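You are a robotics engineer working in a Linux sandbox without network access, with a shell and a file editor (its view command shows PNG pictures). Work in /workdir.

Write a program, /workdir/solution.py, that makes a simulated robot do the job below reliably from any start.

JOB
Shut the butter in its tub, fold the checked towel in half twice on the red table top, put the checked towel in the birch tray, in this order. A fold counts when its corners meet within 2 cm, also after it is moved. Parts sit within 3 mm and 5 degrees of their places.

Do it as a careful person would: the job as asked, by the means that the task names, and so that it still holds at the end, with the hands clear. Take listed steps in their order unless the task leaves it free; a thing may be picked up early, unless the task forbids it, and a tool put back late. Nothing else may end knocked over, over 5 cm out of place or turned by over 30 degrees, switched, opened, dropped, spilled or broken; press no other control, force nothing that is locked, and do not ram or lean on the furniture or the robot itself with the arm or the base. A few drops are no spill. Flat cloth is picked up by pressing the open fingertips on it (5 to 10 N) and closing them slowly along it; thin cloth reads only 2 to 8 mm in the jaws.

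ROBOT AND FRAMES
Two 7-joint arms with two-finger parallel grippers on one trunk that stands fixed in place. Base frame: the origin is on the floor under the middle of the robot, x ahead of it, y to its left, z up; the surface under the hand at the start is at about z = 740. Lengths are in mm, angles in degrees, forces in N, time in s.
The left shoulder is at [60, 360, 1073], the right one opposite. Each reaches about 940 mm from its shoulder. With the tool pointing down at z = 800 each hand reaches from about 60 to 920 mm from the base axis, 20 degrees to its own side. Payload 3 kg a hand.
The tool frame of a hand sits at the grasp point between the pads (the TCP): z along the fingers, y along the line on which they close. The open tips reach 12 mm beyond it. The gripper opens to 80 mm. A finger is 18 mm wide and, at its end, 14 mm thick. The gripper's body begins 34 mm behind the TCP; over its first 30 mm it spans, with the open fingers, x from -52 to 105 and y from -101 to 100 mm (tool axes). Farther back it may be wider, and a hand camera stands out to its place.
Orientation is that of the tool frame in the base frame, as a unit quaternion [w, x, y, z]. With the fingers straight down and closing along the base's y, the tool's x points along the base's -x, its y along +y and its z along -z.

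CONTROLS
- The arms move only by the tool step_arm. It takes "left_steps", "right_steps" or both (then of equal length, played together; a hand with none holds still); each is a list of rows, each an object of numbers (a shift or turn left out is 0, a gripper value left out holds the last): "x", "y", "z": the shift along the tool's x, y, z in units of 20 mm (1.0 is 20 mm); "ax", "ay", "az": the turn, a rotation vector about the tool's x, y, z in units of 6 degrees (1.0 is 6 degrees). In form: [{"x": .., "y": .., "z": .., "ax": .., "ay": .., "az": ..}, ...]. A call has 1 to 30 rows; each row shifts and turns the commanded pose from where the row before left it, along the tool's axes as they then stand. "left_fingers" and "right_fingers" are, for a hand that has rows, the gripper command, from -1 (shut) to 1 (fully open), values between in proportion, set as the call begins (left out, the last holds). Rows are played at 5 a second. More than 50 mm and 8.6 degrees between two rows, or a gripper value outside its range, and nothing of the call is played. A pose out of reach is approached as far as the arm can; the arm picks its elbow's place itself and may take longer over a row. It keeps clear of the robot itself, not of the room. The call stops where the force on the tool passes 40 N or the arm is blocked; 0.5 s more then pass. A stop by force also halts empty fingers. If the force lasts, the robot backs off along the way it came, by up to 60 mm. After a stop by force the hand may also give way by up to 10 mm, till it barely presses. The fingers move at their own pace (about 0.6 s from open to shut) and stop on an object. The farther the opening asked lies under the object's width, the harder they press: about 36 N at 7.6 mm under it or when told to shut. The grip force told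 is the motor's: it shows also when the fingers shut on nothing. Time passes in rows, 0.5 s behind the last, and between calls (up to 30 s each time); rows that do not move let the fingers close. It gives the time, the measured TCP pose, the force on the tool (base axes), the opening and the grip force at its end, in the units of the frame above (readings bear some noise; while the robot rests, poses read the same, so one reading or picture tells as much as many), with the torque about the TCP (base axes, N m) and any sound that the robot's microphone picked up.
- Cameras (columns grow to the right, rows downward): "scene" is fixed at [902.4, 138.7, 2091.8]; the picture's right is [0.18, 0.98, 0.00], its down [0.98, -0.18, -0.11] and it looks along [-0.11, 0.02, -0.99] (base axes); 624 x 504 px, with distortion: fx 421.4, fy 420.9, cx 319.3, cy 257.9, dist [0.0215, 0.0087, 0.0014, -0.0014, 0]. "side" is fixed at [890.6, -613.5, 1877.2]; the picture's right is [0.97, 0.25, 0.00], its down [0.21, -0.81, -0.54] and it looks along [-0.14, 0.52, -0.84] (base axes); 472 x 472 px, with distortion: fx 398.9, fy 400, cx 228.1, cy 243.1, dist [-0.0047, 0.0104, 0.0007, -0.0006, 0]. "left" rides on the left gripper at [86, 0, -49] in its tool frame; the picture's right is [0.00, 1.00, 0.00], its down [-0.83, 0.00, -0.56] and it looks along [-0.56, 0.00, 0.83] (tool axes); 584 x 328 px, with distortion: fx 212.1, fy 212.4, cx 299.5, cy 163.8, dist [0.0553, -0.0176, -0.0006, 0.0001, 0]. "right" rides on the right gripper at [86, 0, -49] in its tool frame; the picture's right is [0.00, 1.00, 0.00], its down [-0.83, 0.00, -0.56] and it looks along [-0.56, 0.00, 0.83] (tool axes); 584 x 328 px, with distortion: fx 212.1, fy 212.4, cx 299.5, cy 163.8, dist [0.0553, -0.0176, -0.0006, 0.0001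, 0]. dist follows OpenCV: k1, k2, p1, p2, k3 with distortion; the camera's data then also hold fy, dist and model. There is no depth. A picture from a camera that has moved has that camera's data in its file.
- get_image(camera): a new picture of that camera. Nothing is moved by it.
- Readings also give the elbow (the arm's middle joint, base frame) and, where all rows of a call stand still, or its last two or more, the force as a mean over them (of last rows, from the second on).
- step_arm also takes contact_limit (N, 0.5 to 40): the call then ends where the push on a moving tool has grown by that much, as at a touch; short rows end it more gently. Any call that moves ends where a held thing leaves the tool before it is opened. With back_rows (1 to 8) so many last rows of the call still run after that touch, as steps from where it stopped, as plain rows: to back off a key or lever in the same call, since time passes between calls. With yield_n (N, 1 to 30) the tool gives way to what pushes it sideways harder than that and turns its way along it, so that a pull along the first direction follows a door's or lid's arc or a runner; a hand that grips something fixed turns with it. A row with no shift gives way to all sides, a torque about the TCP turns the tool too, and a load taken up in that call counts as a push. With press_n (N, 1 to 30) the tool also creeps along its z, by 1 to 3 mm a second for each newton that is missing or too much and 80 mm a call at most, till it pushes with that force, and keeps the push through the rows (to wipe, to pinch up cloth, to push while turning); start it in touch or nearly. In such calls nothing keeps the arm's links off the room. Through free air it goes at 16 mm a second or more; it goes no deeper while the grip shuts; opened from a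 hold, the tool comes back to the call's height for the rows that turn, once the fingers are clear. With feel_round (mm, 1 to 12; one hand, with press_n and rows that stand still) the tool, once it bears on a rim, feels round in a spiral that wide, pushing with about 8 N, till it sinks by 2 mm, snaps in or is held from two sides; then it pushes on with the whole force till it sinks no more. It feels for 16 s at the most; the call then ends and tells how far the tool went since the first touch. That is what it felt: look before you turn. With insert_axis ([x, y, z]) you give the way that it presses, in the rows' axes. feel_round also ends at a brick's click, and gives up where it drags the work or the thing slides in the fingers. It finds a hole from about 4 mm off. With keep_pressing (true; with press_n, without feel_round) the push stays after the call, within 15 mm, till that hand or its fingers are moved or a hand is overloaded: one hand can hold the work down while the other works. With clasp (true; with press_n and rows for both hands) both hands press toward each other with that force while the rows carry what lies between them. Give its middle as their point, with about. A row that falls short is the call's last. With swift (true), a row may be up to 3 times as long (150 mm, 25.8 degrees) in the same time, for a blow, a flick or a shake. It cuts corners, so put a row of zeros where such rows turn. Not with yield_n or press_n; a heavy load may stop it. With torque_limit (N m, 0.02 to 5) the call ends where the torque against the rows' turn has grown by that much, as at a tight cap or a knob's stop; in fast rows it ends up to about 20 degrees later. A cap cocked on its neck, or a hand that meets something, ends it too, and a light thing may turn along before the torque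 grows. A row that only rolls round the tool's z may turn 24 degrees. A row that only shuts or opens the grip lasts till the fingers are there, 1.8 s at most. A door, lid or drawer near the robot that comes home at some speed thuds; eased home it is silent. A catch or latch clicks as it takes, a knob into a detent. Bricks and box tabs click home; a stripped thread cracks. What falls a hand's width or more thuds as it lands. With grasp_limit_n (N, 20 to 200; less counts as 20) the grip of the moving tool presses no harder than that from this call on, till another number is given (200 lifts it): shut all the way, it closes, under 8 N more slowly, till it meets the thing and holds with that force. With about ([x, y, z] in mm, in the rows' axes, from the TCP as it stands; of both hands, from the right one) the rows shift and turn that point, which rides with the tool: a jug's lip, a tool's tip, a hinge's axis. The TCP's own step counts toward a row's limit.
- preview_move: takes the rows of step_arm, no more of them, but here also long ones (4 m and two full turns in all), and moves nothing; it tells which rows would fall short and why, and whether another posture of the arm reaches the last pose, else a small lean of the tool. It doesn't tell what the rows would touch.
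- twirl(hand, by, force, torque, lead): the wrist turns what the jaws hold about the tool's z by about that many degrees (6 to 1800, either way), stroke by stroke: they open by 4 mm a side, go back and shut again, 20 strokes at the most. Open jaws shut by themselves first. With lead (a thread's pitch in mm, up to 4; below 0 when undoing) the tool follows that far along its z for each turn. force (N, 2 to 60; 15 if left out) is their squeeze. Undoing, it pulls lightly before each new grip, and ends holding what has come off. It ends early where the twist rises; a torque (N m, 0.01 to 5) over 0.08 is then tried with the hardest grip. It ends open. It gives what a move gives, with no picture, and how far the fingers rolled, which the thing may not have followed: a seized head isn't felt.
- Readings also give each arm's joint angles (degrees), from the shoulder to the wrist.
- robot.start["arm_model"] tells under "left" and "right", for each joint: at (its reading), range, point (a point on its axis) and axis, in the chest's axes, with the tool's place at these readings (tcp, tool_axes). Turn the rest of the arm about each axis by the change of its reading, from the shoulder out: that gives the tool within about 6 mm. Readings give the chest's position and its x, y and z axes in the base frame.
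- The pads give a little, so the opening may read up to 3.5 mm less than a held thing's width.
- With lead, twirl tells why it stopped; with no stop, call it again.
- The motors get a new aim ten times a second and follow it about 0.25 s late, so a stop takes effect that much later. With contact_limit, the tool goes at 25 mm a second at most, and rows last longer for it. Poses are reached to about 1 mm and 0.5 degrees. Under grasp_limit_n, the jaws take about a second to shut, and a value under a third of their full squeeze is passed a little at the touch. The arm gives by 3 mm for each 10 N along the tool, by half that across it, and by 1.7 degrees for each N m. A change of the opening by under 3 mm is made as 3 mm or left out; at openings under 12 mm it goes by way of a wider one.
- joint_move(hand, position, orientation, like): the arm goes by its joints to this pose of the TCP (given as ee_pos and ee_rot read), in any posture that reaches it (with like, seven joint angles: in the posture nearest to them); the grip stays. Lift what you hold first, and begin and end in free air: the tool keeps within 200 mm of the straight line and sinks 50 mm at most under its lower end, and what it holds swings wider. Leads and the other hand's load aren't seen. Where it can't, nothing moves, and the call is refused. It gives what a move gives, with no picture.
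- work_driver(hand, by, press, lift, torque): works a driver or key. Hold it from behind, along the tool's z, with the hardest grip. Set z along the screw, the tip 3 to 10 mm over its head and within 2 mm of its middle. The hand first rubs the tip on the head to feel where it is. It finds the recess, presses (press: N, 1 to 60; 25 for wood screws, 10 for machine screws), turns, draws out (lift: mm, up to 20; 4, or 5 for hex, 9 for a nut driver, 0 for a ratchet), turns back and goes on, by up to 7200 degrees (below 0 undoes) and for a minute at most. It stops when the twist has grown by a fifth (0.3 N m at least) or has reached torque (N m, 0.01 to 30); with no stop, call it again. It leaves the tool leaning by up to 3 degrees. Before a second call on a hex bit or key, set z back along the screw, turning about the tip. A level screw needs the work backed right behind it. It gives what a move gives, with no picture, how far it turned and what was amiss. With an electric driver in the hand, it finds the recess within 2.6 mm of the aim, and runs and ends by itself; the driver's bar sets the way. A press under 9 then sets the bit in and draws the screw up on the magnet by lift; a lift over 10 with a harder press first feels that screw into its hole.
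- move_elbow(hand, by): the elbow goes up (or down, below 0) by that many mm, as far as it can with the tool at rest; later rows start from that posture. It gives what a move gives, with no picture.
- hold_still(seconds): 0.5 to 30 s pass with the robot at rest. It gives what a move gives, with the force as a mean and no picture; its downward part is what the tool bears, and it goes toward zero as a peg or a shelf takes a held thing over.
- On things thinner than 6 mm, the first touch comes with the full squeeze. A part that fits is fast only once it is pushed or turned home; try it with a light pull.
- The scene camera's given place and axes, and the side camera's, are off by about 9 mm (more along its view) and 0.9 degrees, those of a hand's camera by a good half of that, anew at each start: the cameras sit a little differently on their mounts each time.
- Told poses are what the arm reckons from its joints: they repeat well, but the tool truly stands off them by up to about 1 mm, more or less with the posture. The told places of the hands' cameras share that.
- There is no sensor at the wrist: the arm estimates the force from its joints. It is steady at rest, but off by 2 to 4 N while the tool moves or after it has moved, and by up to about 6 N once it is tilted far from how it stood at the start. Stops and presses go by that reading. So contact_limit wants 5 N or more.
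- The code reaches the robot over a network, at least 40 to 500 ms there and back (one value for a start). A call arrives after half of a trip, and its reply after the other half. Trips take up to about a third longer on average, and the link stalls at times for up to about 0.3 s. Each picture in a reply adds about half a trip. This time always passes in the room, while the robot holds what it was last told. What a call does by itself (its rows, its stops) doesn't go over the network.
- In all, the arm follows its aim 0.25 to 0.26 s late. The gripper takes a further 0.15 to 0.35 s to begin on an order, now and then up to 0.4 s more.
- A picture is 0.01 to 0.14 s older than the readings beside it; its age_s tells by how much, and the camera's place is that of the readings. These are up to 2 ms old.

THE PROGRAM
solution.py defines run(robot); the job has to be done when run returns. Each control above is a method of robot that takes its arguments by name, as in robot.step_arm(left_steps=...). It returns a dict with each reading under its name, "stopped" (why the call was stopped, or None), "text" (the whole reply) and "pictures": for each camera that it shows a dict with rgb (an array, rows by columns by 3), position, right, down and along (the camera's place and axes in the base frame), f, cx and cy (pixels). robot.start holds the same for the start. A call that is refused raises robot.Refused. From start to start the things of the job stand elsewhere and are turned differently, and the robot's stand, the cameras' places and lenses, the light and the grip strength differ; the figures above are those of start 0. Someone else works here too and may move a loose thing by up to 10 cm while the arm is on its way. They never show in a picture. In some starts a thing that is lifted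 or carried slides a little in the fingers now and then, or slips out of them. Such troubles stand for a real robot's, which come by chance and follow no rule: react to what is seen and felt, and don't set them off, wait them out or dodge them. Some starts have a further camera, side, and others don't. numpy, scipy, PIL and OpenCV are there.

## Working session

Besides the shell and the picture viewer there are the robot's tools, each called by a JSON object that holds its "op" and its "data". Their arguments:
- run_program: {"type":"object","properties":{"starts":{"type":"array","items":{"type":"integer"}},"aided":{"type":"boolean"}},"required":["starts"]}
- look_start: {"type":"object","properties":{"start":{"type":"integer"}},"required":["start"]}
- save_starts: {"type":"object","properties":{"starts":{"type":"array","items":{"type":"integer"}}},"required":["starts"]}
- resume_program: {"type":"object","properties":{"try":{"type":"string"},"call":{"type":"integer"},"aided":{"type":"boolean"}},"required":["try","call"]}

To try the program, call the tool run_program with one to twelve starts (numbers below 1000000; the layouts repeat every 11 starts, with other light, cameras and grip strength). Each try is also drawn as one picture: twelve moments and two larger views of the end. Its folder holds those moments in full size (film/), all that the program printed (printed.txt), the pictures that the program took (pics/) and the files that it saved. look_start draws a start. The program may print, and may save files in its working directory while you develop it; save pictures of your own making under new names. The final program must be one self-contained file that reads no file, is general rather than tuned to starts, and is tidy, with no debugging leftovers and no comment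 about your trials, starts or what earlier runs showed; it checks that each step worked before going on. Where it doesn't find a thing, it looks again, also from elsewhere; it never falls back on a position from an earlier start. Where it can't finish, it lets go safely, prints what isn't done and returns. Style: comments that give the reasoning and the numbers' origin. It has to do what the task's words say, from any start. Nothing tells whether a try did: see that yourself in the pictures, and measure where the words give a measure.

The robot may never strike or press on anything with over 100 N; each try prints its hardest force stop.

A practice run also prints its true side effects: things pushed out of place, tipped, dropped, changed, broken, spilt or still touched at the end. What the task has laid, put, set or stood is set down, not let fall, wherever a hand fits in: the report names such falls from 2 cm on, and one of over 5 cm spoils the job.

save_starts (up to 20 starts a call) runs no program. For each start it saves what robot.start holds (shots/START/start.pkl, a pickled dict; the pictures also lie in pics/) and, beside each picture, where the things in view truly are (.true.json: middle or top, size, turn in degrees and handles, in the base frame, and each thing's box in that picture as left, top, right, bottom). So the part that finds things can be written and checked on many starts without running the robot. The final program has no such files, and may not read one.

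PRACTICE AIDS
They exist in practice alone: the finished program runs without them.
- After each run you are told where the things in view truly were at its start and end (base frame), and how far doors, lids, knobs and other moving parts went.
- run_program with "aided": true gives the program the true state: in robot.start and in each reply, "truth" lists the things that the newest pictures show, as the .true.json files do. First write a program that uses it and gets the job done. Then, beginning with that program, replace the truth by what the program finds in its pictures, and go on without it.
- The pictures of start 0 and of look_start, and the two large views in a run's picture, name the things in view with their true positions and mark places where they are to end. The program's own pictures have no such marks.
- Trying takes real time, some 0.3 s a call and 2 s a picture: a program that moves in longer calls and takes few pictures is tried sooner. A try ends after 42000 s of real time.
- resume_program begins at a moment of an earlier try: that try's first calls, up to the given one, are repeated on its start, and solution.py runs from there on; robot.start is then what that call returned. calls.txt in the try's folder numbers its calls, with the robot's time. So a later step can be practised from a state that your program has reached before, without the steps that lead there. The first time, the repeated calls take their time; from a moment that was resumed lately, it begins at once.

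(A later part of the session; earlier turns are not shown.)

```bash
cd /workdir; cat dev/p3.py
```

```text
# ---------------------------------------------------------------------------- the scene

def park(arms, *hands):
    """Lift hands out of the way, each to its own side."""
    arms.rise(hands, CLEAR)
    arms.go({hand: [(np.array([110, 320 * SIDE[hand], LOOKOUT]), facing(-45 * SIDE[hand]))]
             for hand in hands})


def survey(arms):
    """Find the table, adjust the cameras, and move the frame to the table's near edge."""
    arms.frame = UP * TABLE_HEIGHT, np.eye(3)
    arms.mounts = dict.fromkeys(HANDS)

    def look_from(middle, x, y, z, yaw, lean):
        arms.go({hand: [(at(middle, z) + [x, side * y, 0], facing(-side * yaw, lean, -side * yaw))]
                 for hand, side in SIDE.items()}, opening=80)
        return arms.look(*HANDS)

    # The hands begin in the middle of their reach, and then try nearer and to each side.
    for middle in ((640, 0), (500, 0), (600, 200), (600, -200)):
        views = (look_from(middle, 0, 190, LOOKOUT, 0, -8)
                 + look_from(middle, 20, 200, LOOKOUT, 60, 0))
        table, bare = find_table(views)
        towel = table and find_towel(views, table, 0)
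        if towel:
            break
    else:
        raise Setback("the red table top and the towel aren't to be seen")

    # The top's height is only told roughly, so it is felt.
    hand = 'left' if bare[1] > 0 else 'right'
    arms.move(hand, (at(bare, CLEAR), DOWN), (at(bare, 30), DOWN), opening=0)
    touched = arms.move(hand, (at(bare, -30), DOWN), step=2.5, contact_limit=10)
    if touched:
        arms.stay([hand], 6, press_n=10)
        arms.frame = UP * (TABLE_HEIGHT + arms.tip(hand)[2]), np.eye(3)
    arms.rise([hand], LOOKOUT)
    if not touched:
        raise Setback("the table top can't be felt")

    # From high and low and turned all ways, so that each of the mount's six errors shows.
    middle = np.clip(towel.centre, (600, -150), (790, 150))
    pairs = [look_from(middle, *place) for place in (
        (-140, 190, LOOKOUT, 0, -8), (-80, 160, 150, 0, 0), (-60, 150, 150, 85, -10),
        (-80, 160, 150, 170, 0), (-120, 200, 180, 60, 12))]
    for hand, views in zip(HANDS, zip(*pairs)):
        arms.mounts[hand] = calibrate(views, towel)

    views = [view for pair in pairs for view in pair]
    table = find_table(views)[0] or table
    table, stray = fit_rect(views, table, table.size, 0, 'table', ['room'], 40)
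    if stray > 6:
        raise Setback("the table's edges can't be made out")
    axes = turn('z', table.angle)
    centre = at(table.centre, 0) @ axes
    arms.frame = arms.frame[0] + axes[:, 0] * (centre[0] - table.size[0] / 2), axes
    return Rect(np.array([table.size[0] / 2, centre[1]]), 0.0, table.size)


def overviews(arms):
    """Pairs of (hand, view) from over each half of the table, then from other places."""
    for x, y, yaw in ((125, 300, 0), (30, 170, 0), (230, 340, 60), (230, 200, 140)):
        arms.rise(HANDS, CLEAR)
        arms.go({hand: [(np.array([x, side * y, LOOKOUT]), facing(-side * yaw))]
                 for hand, side in SIDE.items()}, opening=80)
        for hand in HANDS:
            yield arms.look(hand)[0]


def hand_for(place):
    return 'left' if place[1] > 0 else 'right'


def pull_nearer(arms, hand, hook, z, distance):
    """Hook the shut fingers inside an open vessel, and slide it toward the shoulder."""
    _, axes = arms.reaching(hand, at(hook, z))
    end = hook + distance * unit(arms.shoulder(hand)[:2] - hook)
    arms.settle(hand, (at(hook, CLEAR), axes), opening=0)
    if not arms.lower(hand, at(hook, z), axes):
        arms.move(hand, (at(end, z), axes), (at(end + 8 * unit(hook - end), z), axes), step=8)
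    arms.rise([hand], CLEAR)


# ---------------------------------------------------------------------------- butter and lid

class Dairy:
    """Puts the butter in the tub and the lid on it, with the hand on the tub's side."""

    def __init__(self, arms, table):
        self.arms, self.table = arms, table
        self.hand = self.tub = None

    # -- looking

    def locate(self, shape, heights, free):
        """Search the table for a thing, and measure it from close above."""
        low, high = corners(self.table).min(0), corners(self.table).max(0)
        for view in overviews(self.arms):
            rough = find_round([view], shape, low, high, heights)
            if rough and rough.score > shape.sure:
                self.hand = self.hand or hand_for(rough.foot)
                thing = self.inspect(shape, rough.foot, free)
                if thing:
                    return thing
        raise Setback(f"the {shape.name} isn't to be seen")

    def inspect(self, shape, foot, free):
        """Measure a thing from beside and from above it, which gives its height too."""
        arms, hand = self.arms, self.hand
        z = max(foot[2] + 100, TUB_HEIGHT + 80 if shape is TUB else CLEAR)
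        arms.rise([hand], CLEAR)
        views = []
        for aside in (-70 * SIDE[hand], 0):
            arms.move(hand, arms.reaching(hand, at(foot, z) + [0, aside, 0]), opening=66)
            views += arms.look(hand)
        thing = find_round(views, shape, foot[:2] - 40, foot[:2] + 40, [foot[2]], free)
        # It must show at that place in both pictures, or it was moved between them.
        if thing and all(match(view, shape, thing) > shape.sure for view in views):
            return thing
        return None

    def in_hand(self, shape, depth):
        """Where a thing's foot is from the fingertips, if it is about where it should be."""
        tip = self.arms.tip(self.hand)
        foot = tip - UP * depth
        thing = find_round(self.arms.look(self.hand), shape, foot[:2] - 12, foot[:2] + 12,
                           [foot[2]], 2 if shape is BUTTER else 3)
        return thing.foot - tip if thing and thing.score > shape.sure else None

    def tub_below(self, body):
        """The tub, seen past the held thing: (radius, lowest and highest z from the tips)."""
        radius, *heights = body
        tip = self.arms.tip(self.hand)
        views = self.arms.look(self.hand)
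        views[0].hide(np.array([tip + at(radius * toward(angle), z)
                                for angle in range(0, 360, 15) for z in heights]))
        for reach in (8, 130):
            tub = find_round(views, TUB._replace(face=None), tip[:2] - reach, tip[:2] + reach)
            if tub.score > TUB.sure:
                return tub
        return None

    # -- handling

    def find_tub(self):
        """Find the open tub, and bring it nearer if the fingers would have to lean to reach it."""
        for _ in range(3):
            self.tub = (self.tub and self.inspect(TUB, self.tub.foot, 2)) or self.locate(TUB, [0], 2)
            lean, heading = self.arms.lean_for(self.hand, self.tub.foot)
            if lean < MOST_LEAN:
                return
            # The shut fingers begin 15 mm clear of the wall, and stay over any butter inside.
            # A degree of lean is worth 3.6 mm of reach.
            pull_nearer(self.arms, self.hand, self.tub.foot[:2] - 15 * toward(heading),
                        TUB_FLOOR + BUTTER_HEIGHT + 4, 3.6 * lean + 20)
            self.tub = self.tub._replace(foot=at(self.arms.tip(self.hand), 0) + [22, 0, 0])
        raise Setback('the tub stands out of reach')

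    def grip_axes(self, thing):
        """Fingers that lean as they must at the tub, and keep clear of it here."""
        lean, heading = self.arms.lean_for(self.hand, self.tub.foot)
        lean = max(lean, self.arms.lean_for(self.hand, thing.foot)[0])
        yaw = heading
        if 45 < apart(thing.foot, self.tub.foot) < 120:
            yaw = wrap(bearing(self.tub.foot - thing.foot), 180)
        return facing(yaw, lean, heading)

    def reach_round(self, shape, thing, depth, axes, opening):
        """Bring the open fingers down round a thing, and see that it is still there."""
        arms, place = self.arms, thing.foot + depth * thing.axis
        arms.settle(self.hand, (place + UP * 50, axes), opening=opening)
        if arms.lower(self.hand, place, axes):
            raise Setback(f'the fingers met something on their way down to the {shape.name}')
        # An 18 mm pad still covers the middle of a thing that stands 7 mm off.
        offset = self.in_hand(shape, depth)
        if offset is None or apart(offset, -depth * thing.axis) > 7:
            raise Setback(f"the {shape.name} isn't between the fingers")

    def take(self, name, is_held, release):
        """Note what the hand now holds, and how to put it back where it was."""
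        arms, hand = self.arms, self.hand
        place, axes = arms.pose(hand)

        def put_back():
            arms.rise([hand], place[2] + TUB_HEIGHT)
            arms.settle(hand, (at(place, arms.tip(hand)[2]), axes))
            arms.check_load()
            arms.lower(hand, place, axes)
            release()

        arms.load = Load(name, is_held, put_back)

    def bring_over_tub(self, z, axes, body, slip):
        """Carry the held thing over the tub, following the tub if that has been moved."""
        arms, hand = self.arms, self.hand
        for _ in range(4):
            arms.settle(hand, (at(self.tub.foot, z), axes), step=25)
            arms.check_load()
            tub = self.tub_below(body)
            if tub is None or arms.lean_for(hand, tub.foot)[0] > slope(-axes[:, 2]) + 3:
                self.tub = None
                raise Setback('the tub has been moved out of sight or reach')
            # Seen past the held thing it measures less well, so a small difference is no move.
            if apart(tub.foot, self.tub.foot) < 3:
                place = at(self.tub.foot - slip(), z)
                arms.settle(hand, (place, axes))
                return place
            self.tub = tub
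        raise Setback("the tub doesn't stay in its place")

    # -- the butter

    def close_on_butter(self):
        """Close in steps of 0.3 mm up to the first touch: a squeeze of 7 mm breaks the pat.

        The jaws make no step under 3 mm, so each one is taken from 6 mm wider.
        """
        arms, hand = self.arms, self.hand
        for opening in np.arange(BUTTER_WIDTH - 0.2, BUTTER_WIDTH - 9, -0.3):
            arms.stay([hand], 1, opening + 6)
            arms.stay([hand], 3, opening)
            if arms.squeeze(hand) >= 1.5:
                return
        raise Setback('the fingers found no butter')

    def holds_butter(self):
        """The grip is too light to tell by force, so the pat's side is looked for below the tips."""
        tip, axes = self.arms.pose(self.hand)
        side = tip + grid((15, -8), (21, 9), 4, 0) @ axes.T - UP * 6
        free, butter = self.arms.look(self.hand)[0].sample(side, 'butter')
        return np.mean(free * butter) > 0.5

    def release_butter(self):
        """Open by 2 mm a side only, as the tub's wall is just 4 mm behind the fingers."""
        self.arms.load = None
        self.arms.stay([self.hand], 3, self.arms.opening(self.hand) + 4)
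        self.arms.rise([self.hand], CLEAR, step=12)

    def butter_in_tub(self):
        """Find the tub and look into it; the pat covers a third of its width's circle."""
        self.find_tub()
        points = self.tub.foot + grid((-40, -40), (41, 41), 2.0, TUB_FLOOR + BUTTER_HEIGHT)
        inside = np.linalg.norm(points[..., :2] - self.tub.foot[:2], axis=-1) < 39
        return merged(self.arms.look(self.hand), points, 'butter')[0][inside].mean() > 0.15

    def put_butter_in_tub(self):
        arms = self.arms
        if self.butter_in_tub():
            return
        butter = self.locate(BUTTER, [6], 3)
        # Only the top 13 mm are taken, as the fingers grow too thick for the tub farther back.
        depth = BUTTER_HEIGHT - 13
        axes = self.grip_axes(butter)
        self.reach_round(BUTTER, butter, depth, axes, BUTTER_WIDTH + 18)
        self.close_on_butter()
        self.take('butter', self.holds_butter, self.release_butter)

        z = TUB_HEIGHT + 10 + depth
        arms.rise([self.hand], z, step=15)
        arms.check_load()
        place = self.bring_over_tub(z, axes, (25, -depth - 3, 14), lambda: 0)
        # It is let go 1.5 mm over the floor, because a push from above breaks it too.
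        if arms.lower(self.hand, at(place, TUB_FLOOR + 1.5 + depth), axes):
            if arms.tip(self.hand)[2] > TUB_FLOOR + 12 + depth:
                raise Setback('the butter met something on its way into the tub')
        self.release_butter()
        if not self.butter_in_tub():
            raise Setback("the butter isn't in the tub")

    # -- the lid

    def holds_lid(self):
        return abs(self.arms.opening(self.hand) - KNOB_WIDTH) < 6

    def release_lid(self):
        self.arms.load = None
        self.arms.stay([self.hand], 2, LID_OPENING)

    def press_lid(self, lid):
        """Press the lid home on both sides of its knob. True if it then lies at its seat's height.

        Caught on the rim with one side it would read 3.5 mm more, with both 7 mm.
        """
        arms, hand = self.arms, self.hand
        arms.settle(hand, arms.reaching(hand, lid.foot + UP * (LID_DISC + 50)), opening=LID_OPENING)
        if arms.lower(hand, lid.foot + UP * (LID_DISC + 6), arms.pose(hand)[1]):
            return False
        if self.in_hand(HELD_LID, LID_DISC + 6) is None:
            raise Setback("the lid isn't under the fingers")
        arms.stay([hand], 8, press_n=15)
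        height = arms.tip(hand)[2] - LID_DISC
        arms.rise([hand], CLEAR + 40)
        return abs(height - LID_SEAT) < 2.2

    def is_shut(self, lid):
        return abs(lid.foot[2] - LID_SEAT) < 6 and slope(lid.axis) < 7 and self.press_lid(lid)

    def find_lid(self, near=None):
        return ((near is not None and self.inspect(LID, near, 5))
                or self.locate(LID, [0, 25, LID_SEAT + 2], 5))

    def shut_tub(self):
        arms, hand = self.arms, self.hand
        lid = self.find_lid()
        if self.is_shut(lid):
            return
        if lid.foot[2] > 35:  # it lies askew on the tub, and hides that
            self.tub = Round(at(lid.foot, 0), UP, 0)
        elif self.tub is None:
            self.find_tub()
            lid = self.find_lid(lid.foot)
        # The knob is taken down to 6 mm over the disc, and square to the lid if that lies askew.
        depth = LID_DISC + 6
        level = self.grip_axes(lid)
        lid = lid if slope(lid.axis) > 4 else lid._replace(axis=UP)
        self.reach_round(HELD_LID, lid, depth, swing(tilt_of(lid.axis)) @ level, LID_OPENING)
        arms.stay([hand], 4, 0)
        if not self.holds_lid():
            raise Setback("the fingers missed the lid's knob")
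        self.take('lid', self.holds_lid, self.release_lid)

        z = TUB_HEIGHT + 14 + depth
        arms.rise([hand], z, step=15)
        arms.move(hand, (at(arms.tip(hand), z), level))
        place = self.bring_over_tub(z, level, (50, 4 - depth, 17 - depth),
                                    lambda: self.lid_slip(depth))
        if not arms.lower(hand, at(place, LID_SEAT + depth - 4), level):
            if not self.bears_on_tub(depth):
                raise Setback('the lid found no tub under it')
        arms.stay([hand], 5, press_n=12)
        self.release_lid()
        if not self.is_shut(self.find_lid(at(self.tub.foot, LID_SEAT))):
            raise Setback("the lid doesn't sit on the tub")

    def bears_on_tub(self, depth):
        return self.arms.tip(self.hand)[2] > LID_SEAT + depth - 2

    def lid_slip(self, depth):
        """How far the lid has slid in the fingers; under 2 mm that can't be told from noise."""
        offset = self.in_hand(HELD_LID, depth)
        if offset is None:
            raise Setback('the lid has shifted in the fingers')
        return offset if apart(offset, (0, 0)) > 2 else 0
```

```bash
cd /workdir; cat dev/p4.py
```

```text
# ---------------------------------------------------------------------------- the towel

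class Laundry:
    """Folds the towel twice and lays it in the tray, with the hand on the tray's side.

    The towel is kept as a rectangle whose angle stays with the cloth as that is turned.
    """

    def __init__(self, arms, table):
        self.arms, self.table = arms, table
        self.tray = self.carrier = self.helper = None
        self.towel = self.views = self.stray = None  # as last measured
        self.flat = None  # the open towel's size
        self.layers = 1

    # -- looking

    def find_tray(self):
        for view in overviews(self.arms):
            self.tray = find_tray([view], self.table)
            if self.tray:
                self.carrier = self.carrier or hand_for(self.tray.centre)
                self.helper, = set(HANDS) - {self.carrier}
                return
        raise Setback("the birch tray isn't to be seen")

    def height(self):
        return 2.5 * self.layers  # a layer is under 2 mm thick, but they lie loosely

    def measure(self, views, guess, size, reach=15):
        return fit_rect(views, guess, size, self.height(), 'cloth', ['table', 'wood'], reach)

    def find_towel(self):
        """Measure the towel from both of its ends; where it hangs over, its size is known."""
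        arms, towel = self.arms, self.towel
        arms.rise(HANDS, CLEAR)
        for x, y, yaw in ((0, 0, 90), (-60, 0, 45), (-60, 120, 0), (-60, -120, 0)):
            centre = towel.centre if towel else self.table.centre
            middle = np.clip(centre, (130, -200), (250, 200)) + [x, y]
            spread = max(np.ptp(corners(towel)[:, 1]) / 2 - 30, 150) if towel else 200
            arms.go({hand: [(at(middle, LOOKOUT) + [0, side * spread, 0], facing(-side * yaw))]
                     for hand, side in SIDE.items()}, opening=80)
            self.views = arms.look(*HANDS)
            rough = find_towel(self.views, self.table, towel.angle if towel else 0)
            if rough:
                found, self.stray = self.measure(self.views, rough, (towel or rough).size)
                if found:
                    self.towel = found
                    return found
        raise Setback("the towel isn't to be seen")

    # -- sliding

    def slide(self, hands, spots, yaws, opening, centre, rotation):
        """Press on the towel and slide it till it has this centre and has turned by so much."""
        arms, towel = self.arms, self.towel

        def ways(*stages):
            """Stages are (share of the shift, share of the turn, z)."""
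            return {hand: [(at(towel.centre + shifted * (centre - towel.centre), z)
                            + turn('z', turned * rotation) @ at(spot - towel.centre, 0),
                            facing(yaw + turned * rotation)) for shifted, turned, z in stages]
                    for hand, spot, yaw in zip(hands, spots, yaws)}

        if len(hands) == 1:
            park(arms, *set(HANDS) - set(hands))
        arms.go(ways((0, 0, CLEAR), (0, 0, 20)), opening)
        arms.go(ways((0, 0, 0.7 * self.layers)), step=10)
        # 9 N holds the cloth under the fingers while it slips on the top.
        arms.stay(hands, 4, press_n=9)
        z = np.mean([arms.tip(hand)[2] for hand in hands])
        # A shift away from the edge is made early, so that no corner swings out over it.
        early = 0.9 if centre[0] > towel.centre[0] else 0.5
        arms.go(ways((early, 0.5, z), (1, 1, z)), step=18, turning=7.6, press_n=9)
        arms.rise(hands, CLEAR)
        self.towel = Rect(centre, towel.angle + rotation, towel.size)

    def draw(self, edge):
        """Draw the open towel by its near side to this x, which also pulls out its ridges."""
        towel = self.towel
        spots = [towel.centre + [50 - towel.size[0] / 2, SIDE[hand] * towel.size[1] / 3]
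                 @ rect_axes(towel) for hand in HANDS]
        centre = np.array([edge + towel.size[0] / 2, towel.centre[1]])
        self.slide(HANDS, spots, [towel.angle - 90, towel.angle + 90], 10, centre, -towel.angle)

    def shove(self, hand, centre, rotation, yaw):
        """Slide the folded towel by its middle, the open fingers ending at this yaw."""
        self.slide([hand], [self.towel.centre], [yaw - rotation], 80, centre, rotation)

    def slide_back(self):
        """Bring a strip that hangs too far down back onto the table, where it lies flat again."""
        towel = self.find_towel()
        if self.layers == 1:
            self.draw(12)
        else:
            shift = max(10 - corners(towel)[:, 0].min(), 0)
            self.shove(self.helper, towel.centre + [shift, 0], 0, 90 * SIDE[self.carrier])

    # -- folding

    def grip_edge(self, ways, put_back):
        """Take the strip that stands off the table by its faces; ways makes poses of (x, z).

        The strip droops, and a finger that simply shut on it would curl its hem under. So the
        lower finger goes in to 4 mm from the table, and draws outward as it rises.
        """
        arms, z = self.arms, 1 + self.layers
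        hands = list(ways([]))
        arms.go(ways([(-65, 60), (-65, z - 10)]), opening=76)
        for x, drop, opening in ((-4, 10, 76), (-4, 0, 56), (-5, 0, 40), (-7, 0, 24), (GRIP_X, 0, 0)):
            setback = opening / 2 * np.cos(np.radians(FLAT_LEAN))
            arms.go(ways([(x + setback, z - drop)]), opening=opening, step=20)
        arms.stay(hands, 3, 0)

        def is_held():
            # One layer reads about 2 mm and four 5 mm; a hem jammed on edge reads 10 or more.
            return all(0.7 < arms.opening(hand) < 4.5 + self.layers for hand in hands)

        if not is_held():
            arms.stay(hands, 3, 76)
            arms.go(ways([(-65, z), (-65, 60)]))
            self.slide_back()
            raise Setback("the fingers missed the towel's edge")
        arms.load = Load('towel', is_held, put_back)

    def lower_fold(self):
        """Give up a fold: the lifted side is let go low over the table."""
        arms = self.arms
        arms.load = None
        arms.go({hand: [(at(arms.tip(hand), 30), arms.pose(hand)[1])] for hand in HANDS})
        arms.stay(HANDS, 3, 70)

    def far_side(self, far, middle, size):
        """The middle and the angle of the line through the lying half's two far corners."""
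        views, part = self.arms.look(*HANDS), size * [0.3, 1]
        lying, _ = self.measure(views, Rect(np.array([far - part[0] / 2, middle]), 0.0, part), part, 30)
        if lying is None:
            raise Setback("the towel's far side isn't to be seen")
        left, _, _, right = cloth_corners(views, lying, self.height())
        return (left + right) / 2, bearing(left - right) - 90

    def fold(self):
        """Take the near side at both ends and lay its corners on the far ones."""
        arms, towel = self.arms, aligned(self.towel, 0)
        length, width = towel.size
        far_left, near_left, near_right, far_right = cloth_corners(self.views, towel, self.height())
        middle, skew = (near_left[1] + near_right[1]) / 2, bearing(far_left - far_right) - 90
        bite = GRIP_X + length - (far_left[0] + far_right[0]) / 2  # the cloth behind the tips
        # Close together the wrists are splayed, to keep the grippers' bodies apart.
        spread = max(width / 2 - 30, 55)
        roll = 12 if spread < 100 else 0

        def ways(points, spread=spread):
            """Points are (x, z), and may go on with lean, y of the middle, and turn."""
            poses = {hand: [] for hand in HANDS}
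            for point in points:
                x, z, lean, y, angle = point + (FLAT_LEAN, middle, 0)[len(point) - 2:]
                for hand, side in SIDE.items():
                    poses[hand].append(([x, y, z] + turn('z', angle) @ [0, side * spread, 0],
                                        turn('z', angle) @ facing(-90 * side, lean, 0, -roll * side)))
            return poses

        arms.go(ways([(-50, 80)], max(spread, 170)), opening=76)
        self.grip_edge(ways, self.lower_fold)

        # The lift first drags the towel nearer, which stretches it and brings its far side into
        # reach. Hanging from 62 % of the fold's height it takes the line of a chain, whose pull
        # (the drag of the lying part) is the weight of about 100 mm of cloth.
        crease, height = 32.0, length / 2 - bite
        far, z = crease + length / 2, 0.62 * height
        x = far - (length - bite) + np.sqrt(z * z + 200 * z) - 100 * np.arccosh(1 + z / 100)
        arms.go(ways([(GRIP_X - 15, 20, 65), (x, z, 38), ((x + crease) / 2, 0.9 * height, 18),
                      (crease, height, 0)]), step=25)
        arms.check_load()

        # The lying half has moved, so its far side is measured again from the top of the arc.
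        (far, y), angle = self.far_side(far, middle, towel.size)
        x, twist = far - bite, angle - skew

        # The hands come down at 45 degrees, so that the top layer neither drags nor bunches. They
        # let go 12 mm up, as the bite hangs bent round the finger, and tip it forward.
        z, lean = 13 + self.layers, -8
        turning = x + 5 - z
        arms.go(ways([((crease + turning) / 2, (height + z) / 2, lean, 0.2 * middle + 0.8 * y, 0.8 * twist),
                      (turning, z + 3, lean, y, twist), (x, z, lean, y, twist)]), step=18)
        arms.check_load()
        arms.load = None
        arms.stay(HANDS, 3, 70)
        arms.go(ways([(x + 5, 45, -4, y, twist), (x - 20, 130, 0, y, twist)]), step=25)
        self.layers *= 2
        folded = Rect(np.array([far - length / 4, y]), angle, np.array([length / 2, width]))
        self.towel = aligned(folded, self.towel.angle)

    def check_fold(self, size):
        """Layers that miss each other by 20 mm widen the outline by half of that, or all of it."""
        excess = self.find_towel().size - size
        if np.abs(excess).max() > 20 or self.stray > 12:
            raise Failed(f'the fold came out {np.abs(excess).max():.0f} mm off')
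        self.towel = self.towel._replace(size=size)

    def fold_once(self):
        if self.tray is None:
            self.find_tray()
        if self.layers == 1:
            self.find_towel()
            if self.flat is None:
                # Drawn up to the edge it lies smooth and all in view, and is measured.
                self.draw(12)
                self.flat = self.find_towel().size
            for attempt in range(5):
                self.towel = self.towel._replace(size=self.flat)
                miss = self.towel.centre[0] - self.flat[0] / 2 + OVERHANG
                if abs(miss) < 3 + attempt and abs(self.towel.angle) < 0.8 + 0.2 * attempt:
                    break
                self.draw(-OVERHANG)
                self.find_towel()
            else:
                raise Setback("the towel won't lie along the table's edge")
            self.fold()
        self.check_fold(self.flat / [2, 1])

    def fold_again(self):
        # The strip is turned end on, its open side away from the tray.
        angle = -90 * SIDE[self.carrier]
        if self.layers == 2:
            for attempt in range(6):
                if attempt or abs(self.towel.angle) > 30:  # else it has only just been measured
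                    self.towel = self.find_towel()._replace(size=self.flat / [2, 1])
                centre = np.array([self.flat[1] / 2 - OVERHANG, 0])
                rotation, miss = angle - self.towel.angle, self.towel.centre[0] - centre[0]
                if abs(rotation) < 2 + attempt / 2 and abs(miss) < 4 + attempt:
                    break
                # The long strip bends, and follows some 4 degrees short.
                rotation += 4 * np.sign(rotation) * (abs(rotation) > 1)
                self.shove(self.carrier, centre, rotation, angle)
            else:
                raise Setback("the towel won't lie end on to the table's edge")
            self.fold()
        self.check_fold(self.flat / 2)

    # -- into the tray

    def corner_grip(self):
        """Where the packet is taken, and the heading in which it then hangs from the fingers.

        At the corner where all four layers end, the jaws pin them together; taken anywhere else
        they would part as it hangs. The grip is 26 and 30 mm in from the two open sides.
        """
        towel, side = self.towel, SIDE[self.carrier]
        outward = np.array([toward(towel.angle), toward(towel.angle + 90 * side)])
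        grip = towel.centre + (towel.size / 2 - [26, 30]) @ outward
        return grip, bearing(-outward[1]) - side * SLANT

    def bring_corner_to_edge(self):
        side = SIDE[self.carrier]
        for attempt in range(6):
            self.towel = self.towel._replace(size=self.flat / 2)
            grip, heading = self.corner_grip()
            rotation = -wrap(heading)
            offset = (turn('z', rotation) @ at(self.towel.centre - grip, 0))[:2]
            if abs(rotation) > 20:
                # A wide turn is made clear of the edge, in the middle of the wrist's range.
                self.shove(self.helper, np.array([160, 20 * side]), rotation,
                           45 * side + rotation / 2)
            elif abs(rotation) > 3 + attempt or abs(grip[0] - GRIP_X) > 3 + attempt / 2:
                self.shove(self.helper, np.array([GRIP_X + offset[0], self.towel.centre[1]]),
                           rotation, 90 * side)
            else:
                return
            self.find_towel()
        raise Setback("the towel's corner won't come to the table's edge")

    def way_down(self, place, angle):
        """The poses that lay the hanging packet on a place, with its first crease at the angle.

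        Its low end is set down, and dragged by 20 mm, which keeps it from rucking. Then the hand
        comes back and down, to where the leaning gripper just clears the tray's rim.
        """
        hand, side = self.carrier, SIDE[self.carrier]
        grip, heading = self.corner_grip()
        hang = ((corners(self.towel) - grip) @ toward(heading)).max()
        hung, heading = heading, wrap(angle - side * SLANT, 180)
        end = place + turn('z', heading - hung) @ at(grip - self.towel.centre, 0)
        top = end + at((hang + 20) * toward(heading), hang + 45)
        first = max(self.arms.lean_for(hand, top, heading)[0], 8)
        return [(end + at(along * toward(heading), z), facing(heading - 90 * side, lean, heading))
                for along, z, lean in ((hang + 20, hang + 45, first), (hang + 20, hang + 6, first),
                                       (hang - 26, hang - 12, first), (55, 90, 35), (17, 53, 35),
                                       (13, 45, 35), (-9, 80, 35), (0, 150, 0))]

    def way_into_tray(self):
        """The way down into the tray, or None if that stands too far off."""
        angle = self.tray.angle + 90 * (self.flat[0] > self.flat[1])  # long side along long side
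        way = self.way_down(at(self.tray.centre, TRAY_FLOOR), angle)
        return way if slope(-way[0][1][:, 2]) < 55 else None

    def lay_down(self, way):
        arms, hand = self.arms, self.carrier
        arms.move(hand, way[0], step=30, turning=6)
        arms.move(hand, *way[1:3], step=12)
        arms.move(hand, *way[3:6], step=16)
        arms.load = None
        arms.stay([hand], 3, 50)
        arms.move(hand, *way[6:], step=20)

    def lay_on_table(self):
        park(self.arms, self.helper)
        place, side = np.array([170.0, 0, 0]), SIDE[self.carrier]
        self.lay_down(self.way_down(place, 0))
        self.towel = Rect(place[:2], 90.0 * side, self.flat / 2)

    def lift_packet(self):
        """Take the packet by its corner, and follow it as it peels off and hangs free."""
        arms, hand, side = self.arms, self.carrier, SIDE[self.carrier]
        grip, heading = self.corner_grip()
        hang = ((corners(self.towel) - grip) @ toward(heading)).max()

        def ways(points):
            """Points are (x, z), and may go on with the lean."""
            return {hand: [(np.array([x, grip[1], z]), facing(-90 * side, *(lean or [FLAT_LEAN])))
                           for x, z, *lean in points]}

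        park(arms, self.helper)
        arms.go(ways([(-50, 80)]), opening=76)
        self.grip_edge(ways, self.lay_on_table)
        arms.go(ways([(GRIP_X, 30, 55), (14, 90, 25), (hang - 94, hang - 50, 8),
                      (hang - 54, hang + 45, 8)]), step=20)

    def lay_in_tray(self):
        """Bring the packet over the tray, following that if it has been moved, and lay it in."""
        arms, side = self.arms, SIDE[self.carrier]
        for _ in range(4):
            way = self.way_into_tray()
            if way is None:
                raise Setback('the tray has been moved out of reach')
            arms.move(self.carrier, way[0], step=30, turning=6)
            arms.check_load()
            # The packet hides much of the tray, so the other hand looks on from 400 mm aside.
            place = np.array([150, self.tray.centre[1] - 400 * side, 300])
            arms.move(self.helper, (place, facing(90 * side, 20, 90 * side)), opening=80)
            seen = find_tray(arms.look(*HANDS), self.table, self.tray)
            if seen is None:
                raise Setback("the birch tray isn't to be seen")
            if np.abs(corners(seen) - corners(self.tray)).max() < 15:
                self.lay_down(way)
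                self.towel = Rect(seen.centre, seen.angle + 90, self.flat / 2)
                return
            self.tray = seen
        raise Setback("the tray doesn't stay in its place")

    def room_in_tray(self):
        """The least gap between the packet and the tray's walls; below 0 if it lies over one."""
        arms, hand = self.arms, self.carrier
        views = []
        for yaw, shift in ((0, [-100, 0]), (-90 * SIDE[hand], [-20, 50 * SIDE[hand]])):
            place = at(self.tray.centre + shift, LOOKOUT)
            arms.move(hand, arms.reaching(hand, place, yaw), opening=80)
            views += arms.look(hand)
        self.tray = find_tray(views, self.table, self.tray) or self.tray
        rough = find_towel(views, self.table, self.towel.angle)
        towel = rough and self.measure(views, rough, self.flat / 2)[0]
        if towel is None:
            raise Setback("the towel isn't to be seen")
        self.towel = towel
        return margin(self.tray, corners(towel)).min() - TRAY_WALL

    def bring_tray_in_reach(self):
        for _ in range(3):
            self.find_tray()
            if self.way_into_tray():
                return
            hook = self.tray.centre - [TRAY_SIZE[1] / 2 - 25, 0]
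            run_up = margin(self.tray, hook) - TRAY_WALL
            pull_nearer(self.arms, self.carrier, hook, TRAY_FLOOR + 8, run_up + 60)
        raise Setback('the tray stands out of reach')

    def put_in_tray(self):
        if margin(self.tray, self.towel.centre) < 0:
            self.bring_tray_in_reach()
            if margin(self.tray, corners(self.find_towel())).max() < 0:
                self.bring_corner_to_edge()
                self.lift_packet()
                self.lay_in_tray()
        # Sliding it once it touches the tray would drag the tray along.
        if self.room_in_tray() < -8:
            raise Failed('the towel lies over the rim of the tray')


# ---------------------------------------------------------------------------- the job

def let_go(arms):
    """Set down whatever is still held, and lift the hands clear."""
    def set_down():
        arms.check_load()
        if arms.load:
            arms.load.put_back()

    def open_and_rise():
        arms.load = None
        for hand in HANDS:
            # Opening by a little frees the fingers without their striking the tub's wall.
            if arms.squeeze(hand) > 1:
                arms.stay([hand], 3, arms.opening(hand) + 12)
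        arms.rise(HANDS, CLEAR + 40, step=15)

    for step in (set_down, open_and_rise, arms.unwind):
        try:
            step()
        except (Setback, arms.robot.Refused) as trouble:
            print(f'While letting go: {trouble}.')


def persist(arms, step):
    """Do a step, from a new look each time that it goes wrong."""
    for _ in range(TRIES):
        try:
            return step()
        except (Setback, arms.robot.Refused) as trouble:
            print(f'Setback: {trouble}.')
            let_go(arms)
    raise Failed(f'it went wrong {TRIES} times')


def run(robot):
    arms = Arms(robot)
    undone = ['put the butter in the tub', 'shut the tub', 'fold the towel once',
              'fold it again', 'put it in the tray']
    try:
        table = persist(arms, lambda: survey(arms))
        dairy, laundry = Dairy(arms, table), Laundry(arms, table)
        for step in (dairy.put_butter_in_tub, dairy.shut_tub,
                     laundry.fold_once, laundry.fold_again, laundry.put_in_tray):
            persist(arms, step)
            print(f'Done: {undone.pop(0)}.')
        persist(arms, lambda: park(arms, *HANDS))
    except Failed as trouble:
        let_go(arms)
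        print(f"Stopped, because {trouble}. Not done: {'; '.join(undone) or 'park the hands'}.")
```

```bash
cd /workdir; cat dev/sum.py; for s in 21 58 49; do echo == $s; grep -n "Done: fold it again" -A40 runs/027_start$s/log.txt | cut -c1-220; done
```

```text
import sys,glob,re,json,numpy as np
def cs(l): return np.array(json.loads(re.search(r'true (\[\[.*\]\])',l).group(1)))
def errs(c,k):
    D=lambda i,j:int(np.linalg.norm(c[i]-c[j]))
    return (D(0,1),D(3,2)) if k==1 else (D(0,1),D(3,2),D(0,3),D(1,2),max(D(0,2),D(1,3)))
for d in sorted(glob.glob(f'runs/{sys.argv[1]}_*'),key=lambda d:int(d.split('start')[1])):
    L=open(d+'/log.txt').read().splitlines(); out=[d.split('start')[1]]; last=None; n=0; grips=[]
    for l in L:
        if 'true [[' in l: last=cs(l)
        if '] slide' in l: n+=1
        if 'grip_edge' in l: grips=l.split('grip_edge')[1].strip()
        if 'close_on_butter' in l: out.append('b'+'/'.join(l.split()[-2:]))
        if 'Done: fold the' in l: out.append(f'| s{n} {grips} F1 {errs(last,1)}'); n=0
        if 'Done: fold it' in l: out.append(f'| s{n} {grips} F2 {errs(last,2)}'); n=0
        if 'room_in_tray' in l: out.append(f"| s{n} {grips} T {errs(last,2)} room {l.split()[3]} rel {re.search(r'rel (.*?]) ',l).group(1)}"); n=0
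    print(*out)
== 21
103:[261 339s] PRINT Done: fold it again.
104-[264 345s] tray [275.4 427.5] 11.2 [305. 235.] err [ 14.7 840.9]
105-[265 349s] JOINT right [47.0, 89.5, 6.4, 26.0, 6.6, 4.2, 36.9] [678.3, 324.4, 876.9]
106-[266 350s] JOINT right [47.0, 89.4, 6.5, 26.1, 6.6, 4.1, 36.8] [678.3, 324.5, 877.4]
107-[267 351s] JOINT right [47.0, 89.4, 6.5, 26.1, 6.6, 4.1, 36.8] [678.3, 324.5, 877.4]
108-[268 352s] JOINT right [46.5, 90.5, 7.9, 24.2, 2.6, 4.9, 39.2] [677.7, 325.1, 877.7]
109-[269 352s] JOINT right [46.7, 90.7, 7.8, 23.8, 2.7, 5.1, 39.3] [676.7, 325.7, 877.6]
110-[270 353s] JOINT right [46.7, 90.7, 7.8, 23.8, 2.7, 5.1, 39.3] [676.8, 325.6, 877.5]
111-[270 353s] PRINT Setback: the right arm can't follow.
112-[271 355s] JOINT right [46.5, 90.4, 8.2, 24.8, 2.6, 4.0, 38.9] [676.5, 325.6, 877.3]
113-[272 357s] JOINT right [45.2, 80.9, 8.4, 39.4, 0.4, -0.9, 41.2] [676.3, 326.2, 896.6]
114-[276 364s] tray [275.7 427.7] 11.0 [305. 235.] err [ 15.1 841.1]
115-[277 368s] JOINT right [46.4, 89.2, 7.5, 26.3, 4.1, 4.4, 38.6] [679.7, 323.4, 878.4]
116-[278 369s] JOINT right [46.5, 89.3, 7.5, 26.2, 4.1, 4.3, 38.5] [679.4, 324.2, 878.8]
117-[279 370s] JOINT right [45.8, 88.0, 8.7, 28.6, 1.6, 3.1, 39.7] [679.4, 324.1, 878.8]
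118-[280 371s] JOINT right [45.9, 87.9, 8.6, 28.8, 1.7, 3.0, 39.9] [678.6, 324.8, 878.9]
119-[281 371s] JOINT right [46.0, 88.4, 8.7, 28.3, 1.7, 2.7, 39.8] [677.5, 325.2, 878.5]
120-[282 372s] JOINT right [46.0, 88.4, 8.7, 28.3, 1.7, 2.7, 39.8] [677.6, 325.2, 878.8]
121-[282 372s] PRINT Setback: the right arm can't follow.
122-[283 374s] JOINT right [46.1, 88.2, 8.2, 28.6, 1.6, 2.5, 40.1] [677.4, 325.3, 878.4]
123-[284 375s] JOINT right [45.5, 81.3, 7.9, 38.7, 2.1, -0.7, 40.1] [677.6, 325.8, 896.8]
124-[288 381s] tray [275.5 423.5] 13.4 [305. 235.] err [ 14.8 836.8]
125-[289 385s] JOINT right [46.6, 90.4, 6.8, 23.9, 3.6, 5.0, 39.8] [681.5, 322.3, 881.3]
126-[290 386s] JOINT right [46.6, 90.4, 6.9, 23.9, 3.7, 4.9, 39.6] [681.8, 322.1, 881.5]
127-[291 387s] JOINT right [46.7, 90.6, 6.7, 23.6, 3.7, 5.0, 39.8] [680.8, 323.0, 881.8]
128-[292 388s] JOINT right [46.7, 90.6, 6.7, 23.6, 3.7, 5.0, 39.8] [680.8, 322.9, 881.6]
129-[293 388s] JOINT right [46.7, 90.3, 6.7, 24.3, 3.7, 4.6, 39.9] [679.6, 323.5, 880.2]
130-[294 389s] JOINT right [46.7, 90.3, 6.7, 24.3, 3.7, 4.6, 39.9] [679.7, 323.5, 880.6]
131-[294 389s] PRINT Setback: the right arm can't follow.
132-[295 391s] JOINT right [46.6, 90.0, 7.0, 25.1, 3.6, 3.8, 39.6] [679.5, 323.5, 880.4]
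133-[296 392s] JOINT right [45.0, 81.5, 8.3, 38.5, 0.3, -1.0, 41.7] [679.7, 323.6, 897.2]
134-[300 398s] tray [278.3 432.3] 8.9 [305. 235.] err [ 17.6 845.7]
135-[301 402s] JOINT right [45.7, 88.1, 8.8, 28.0, 2.6, 4.4, 38.6] [681.7, 322.7, 879.5]
136-[302 403s] JOINT right [45.8, 89.5, 9.1, 25.5, 1.3, 5.5, 39.4] [681.3, 323.2, 879.7]
137-[303 404s] JOINT right [45.6, 88.4, 9.2, 27.5, 1.4, 4.5, 39.3] [681.2, 323.2, 879.4]
138-[304 405s] JOINT right [46.1, 89.4, 8.0, 25.9, 1.2, 4.5, 40.9] [680.2, 323.7, 879.1]
139-[305 406s] JOINT right [46.0, 88.4, 8.1, 27.9, 0.8, 3.5, 41.2] [679.3, 324.2, 879.1]
140-[306 406s] JOINT right [46.1, 89.3, 8.0, 26.2, 1.0, 4.4, 41.2] [679.3, 324.3, 879.3]
141-[306 406s] PRINT Setback: the right arm can't follow.
142-[307 408s] JOINT right [45.9, 89.3, 8.9, 26.2, 0.9, 4.4, 40.1] [679.1, 324.5, 879.5]
143-[308 409s] JOINT right [44.8, 81.0, 8.8, 39.1, 0.4, -0.1, 40.9] [678.9, 324.3, 896.8]
== 58
87:[206 358s] PRINT Done: fold it again.
88-[209 364s] tray [330.4 448.3] 86.3 [305. 235.] err [ 73.6 844.9]
89-[210 370s] JOINT right [43.9, 89.0, 5.5, 21.8, 6.8, 13.8, 35.4] [716.5, 293.0, 891.9]
90-[211 371s] JOINT right [42.1, 84.9, 9.8, 29.9, 0.3, 10.0, 37.6] [716.4, 293.7, 891.4]
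91-[212 372s] JOINT right [42.1, 84.9, 9.8, 29.8, 0.4, 10.1, 37.5] [716.6, 293.7, 891.5]
92-[213 374s] JOINT right [42.4, 86.5, 9.8, 26.8, 0.1, 11.5, 37.8] [716.3, 294.3, 891.6]
93-[214 375s] JOINT right [42.4, 86.5, 9.8, 26.8, 0.1, 11.4, 37.8] [716.3, 294.3, 891.6]
94-[215 376s] JOINT right [42.4, 86.5, 9.8, 26.8, 0.1, 11.4, 37.8] [716.3, 294.3, 891.6]
95-[215 376s] PRINT Setback: the right arm can't follow.
96-[216 378s] JOINT right [42.4, 86.5, 9.8, 26.8, 0.1, 11.4, 37.8] [716.3, 294.3, 891.6]
97-[217 379s] JOINT right [41.8, 82.5, 9.8, 33.6, 0.4, 8.4, 37.6] [716.1, 294.1, 896.5]
98-[221 387s] tray [329.7 447.9] 86.7 [305. 235.] err [ 73.  844.4]
99-[222 393s] JOINT right [43.6, 87.2, 7.0, 25.4, 5.8, 11.9, 35.1] [714.5, 295.8, 891.2]
100-[223 394s] JOINT right [43.0, 86.0, 8.3, 27.8, 3.9, 10.7, 35.8] [715.0, 295.3, 891.1]
101-[224 395s] JOINT right [43.0, 87.4, 9.1, 25.4, 1.4, 11.3, 37.1] [714.0, 296.5, 891.3]
102-[225 396s] JOINT right [42.8, 86.7, 9.2, 26.8, 1.4, 10.7, 37.0] [713.9, 296.4, 890.9]
103-[226 398s] JOINT right [42.8, 86.7, 9.2, 26.8, 1.4, 10.7, 37.0] [713.9, 296.5, 891.2]
104-[227 399s] JOINT right [43.0, 86.8, 9.1, 26.8, 1.4, 10.6, 37.2] [712.8, 297.4, 889.9]
105-[227 399s] PRINT Setback: the right arm can't follow.
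106-[228 401s] JOINT right [42.9, 86.8, 9.1, 26.8, 1.4, 10.6, 37.2] [712.9, 297.3, 890.0]
107-[229 402s] JOINT right [42.1, 82.5, 9.5, 33.8, 0.4, 7.8, 37.8] [713.1, 297.1, 896.8]
108-[233 409s] tray [322.  445.4] 90.4 [305. 235.] err [ 65.3 841.9]
109-[234 415s] JOINT right [44.6, 86.6, 4.4, 26.9, 10.2, 10.4, 33.8] [712.3, 296.8, 887.8]
110-[235 416s] JOINT right [44.6, 86.6, 4.3, 27.0, 10.1, 10.4, 33.9] [712.4, 296.9, 888.3]
111-[236 417s] JOINT right [44.3, 89.3, 5.8, 22.1, 6.5, 12.6, 36.0] [712.2, 296.7, 888.4]
112-[237 418s] JOINT right [44.1, 87.5, 6.2, 25.4, 6.4, 11.0, 35.7] [711.7, 297.8, 888.1]
113-[238 419s] JOINT right [44.5, 89.9, 5.3, 21.3, 6.5, 12.4, 36.2] [710.6, 297.6, 887.9]
114-[239 420s] JOINT right [44.4, 88.2, 5.5, 24.4, 6.4, 11.0, 36.0] [710.6, 298.4, 887.6]
115-[239 420s] PRINT Setback: the right arm can't follow.
116-[240 422s] JOINT right [44.4, 88.2, 5.5, 24.3, 6.4, 11.0, 36.0] [710.6, 298.5, 887.8]
117-[241 424s] JOINT right [42.2, 82.1, 9.6, 34.9, -0.9, 6.8, 39.3] [710.3, 299.2, 897.1]
118-[241 424s] PRINT While letting go: it found no way there; nothing moved.
119-[242 426s] JOINT right [42.2, 82.1, 9.6, 34.8, -0.9, 6.9, 39.3] [710.4, 299.1, 896.9]
120-[243 427s] STOP stopped in row 3 (right hand): the force on the to [('left', [633.3, 280.1, 1042.5], [2.3, -2.5, -1.1]), ('right', [698.7, 240.4, 902.6], [1.6, 1.9, 1.1])]
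121-[243 427s] PRINT Setback: a move was stopped: stopped in row 3 (right hand): the force on the tool passed its limit at 45 N (the readings are from after the stop) (hand on the other arm); the commanded pose is now th
122-[247 434s] tray [322.9 445.6] 90.3 [305. 235.] err [ 66.2 842.1]
123-[248 440s] JOINT right [43.5, 87.0, 7.2, 26.7, 4.4, 10.5, 36.2] [713.1, 295.8, 885.6]
124-[249 441s] JOINT right [43.0, 85.9, 8.2, 28.8, 2.7, 9.6, 36.9] [713.2, 295.9, 886.7]
125-[250 442s] JOINT right [43.0, 85.9, 8.2, 28.8, 2.7, 9.6, 36.9] [713.0, 295.9, 886.2]
126-[251 443s] JOINT right [43.2, 85.6, 7.8, 29.5, 2.7, 8.7, 37.1] [711.7, 297.1, 886.9]
127-[252 444s] JOINT right [43.2, 85.6, 7.8, 29.5, 2.7, 8.7, 37.1] [711.7, 296.7, 886.2]
== 49
83:[188 265s] PRINT Done: fold it again.
84-[191 270s] tray [269.1 411.3] 10.4 [305. 235.] err [ 80.9 819.8]
85-[192 275s] JOINT right [46.5, 89.3, 7.4, 27.5, 1.1, 1.9, 41.5] [675.5, 325.3, 873.7]
86-[193 276s] JOINT right [46.4, 89.3, 7.6, 27.6, 1.1, 1.7, 41.3] [675.9, 325.0, 874.0]
87-[194 276s] JOINT right [46.4, 89.3, 7.6, 27.6, 1.1, 1.7, 41.3] [675.8, 325.0, 874.0]
88-[195 277s] JOINT right [46.4, 89.3, 7.6, 27.6, 1.1, 1.7, 41.3] [675.8, 325.0, 874.0]
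89-[196 278s] JOINT right [46.4, 89.3, 7.6, 27.6, 1.1, 1.7, 41.3] [675.8, 325.0, 874.0]
90-[197 279s] JOINT right [46.4, 89.3, 7.6, 27.6, 1.1, 1.7, 41.3] [675.8, 325.0, 874.0]
91-[197 279s] PRINT Setback: the right arm can't follow.
92-[198 280s] JOINT right [46.4, 89.3, 7.6, 27.6, 1.1, 1.7, 41.3] [675.8, 325.0, 874.0]
93-[199 282s] JOINT right [45.4, 80.4, 7.5, 40.8, 0.5, -2.7, 42.1] [675.4, 324.8, 896.6]
94-[203 289s] tray [272.9 419.1] 6.5 [305. 235.] err [ 84.7 827.6]
95-[204 294s] JOINT right [46.3, 89.6, 8.4, 26.1, 1.6, 3.4, 39.5] [676.7, 325.8, 878.3]
96-[205 294s] JOINT right [46.1, 88.8, 8.7, 27.8, 1.0, 2.6, 40.0] [676.0, 326.1, 877.1]
97-[206 296s] JOINT right [46.1, 88.0, 8.5, 29.2, 1.0, 1.8, 40.1] [675.4, 326.7, 878.6]
98-[207 296s] JOINT right [46.1, 88.0, 8.5, 29.2, 1.0, 1.8, 40.1] [675.5, 326.7, 878.6]
99-[208 297s] JOINT right [46.1, 88.0, 8.5, 29.2, 1.0, 1.8, 40.1] [675.4, 326.7, 878.6]
100-[209 298s] JOINT right [46.1, 88.0, 8.5, 29.2, 1.0, 1.8, 40.1] [675.5, 326.7, 878.5]
101-[209 298s] PRINT Setback: the right arm can't follow.
102-[210 300s] JOINT right [46.1, 88.0, 8.5, 29.2, 1.0, 1.8, 40.1] [675.5, 326.7, 878.6]
103-[211 301s] JOINT right [45.4, 80.8, 8.2, 39.9, 1.4, -1.7, 40.2] [675.2, 326.3, 896.1]
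104-[215 306s] tray [273.  418.5] 6.9 [305. 235.] err [ 84.8 827. ]
105-[216 311s] JOINT right [46.5, 90.2, 8.5, 25.5, 2.0, 3.5, 39.3] [674.8, 326.8, 875.7]
106-[217 312s] JOINT right [46.2, 88.8, 8.8, 28.0, 1.5, 2.3, 39.6] [674.5, 327.1, 875.6]
107-[218 313s] JOINT right [46.7, 90.2, 7.9, 25.5, 1.5, 3.0, 40.1] [673.1, 327.9, 876.4]
108-[219 313s] JOINT right [46.3, 89.0, 8.9, 28.1, 0.9, 1.3, 39.9] [673.5, 327.2, 876.0]
109-[220 314s] JOINT right [46.4, 90.1, 8.9, 26.1, -0.1, 2.2, 40.8] [672.2, 328.6, 875.9]
110-[221 315s] JOINT right [46.3, 89.1, 8.8, 27.8, 0.4, 1.3, 40.5] [672.4, 328.4, 876.2]
111-[221 315s] PRINT Setback: the right arm can't follow.
112-[222 317s] JOINT right [46.3, 88.3, 8.7, 29.5, 0.4, 0.6, 40.6] [671.7, 328.7, 876.2]
113-[223 318s] JOINT right [45.6, 81.1, 8.3, 39.8, 0.7, -2.6, 40.9] [672.0, 328.7, 896.1]
114-[227 324s] tray None 
115-[228 324s] tray [ 187.8 -405.8] -3.2 [306.8 237.7] err [-0.3  2.7]
116-[232 329s] measure [164.7  -3.6] 92.2 [158.8 232.4] 0.8
117-[232 329s] find_towel [164.7  -3.6] 92.2 [158.8 232.4] stray 0.8 true [[274, 76, 2], [273, 76, 0], [275, 79, 5], [277, 78, 3]] d01,32 2 2 d03,12 3 6
118-[232 329s] slide [164.7  -3.6] 92.2 [160.  226.9] by [ -4.7 -16.4] 147.8
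119-[237 338s] press 9 [(array([165.2,  -3.9,   3.3]), 8.5)]
120-[243 349s] measure [160.6 -17.8] 238.3 [160.1 229.6] 1.2
121-[243 349s] find_towel [160.6 -17.8] 238.3 [160.1 229.6] stray 1.2 true [[25, -25, 2], [27, -26, 0], [24, -27, 5], [22, -25, 3]] d01,32 3 3 d03,12 3 5
122-[243 349s] slide [160.6 -17.8] 238.3 [160.  226.9] by [-69.3   0. ] 1.7
123-[248 357s] press 9 [(array([160.5, -18. ,   3.4]), 8.9)]
```

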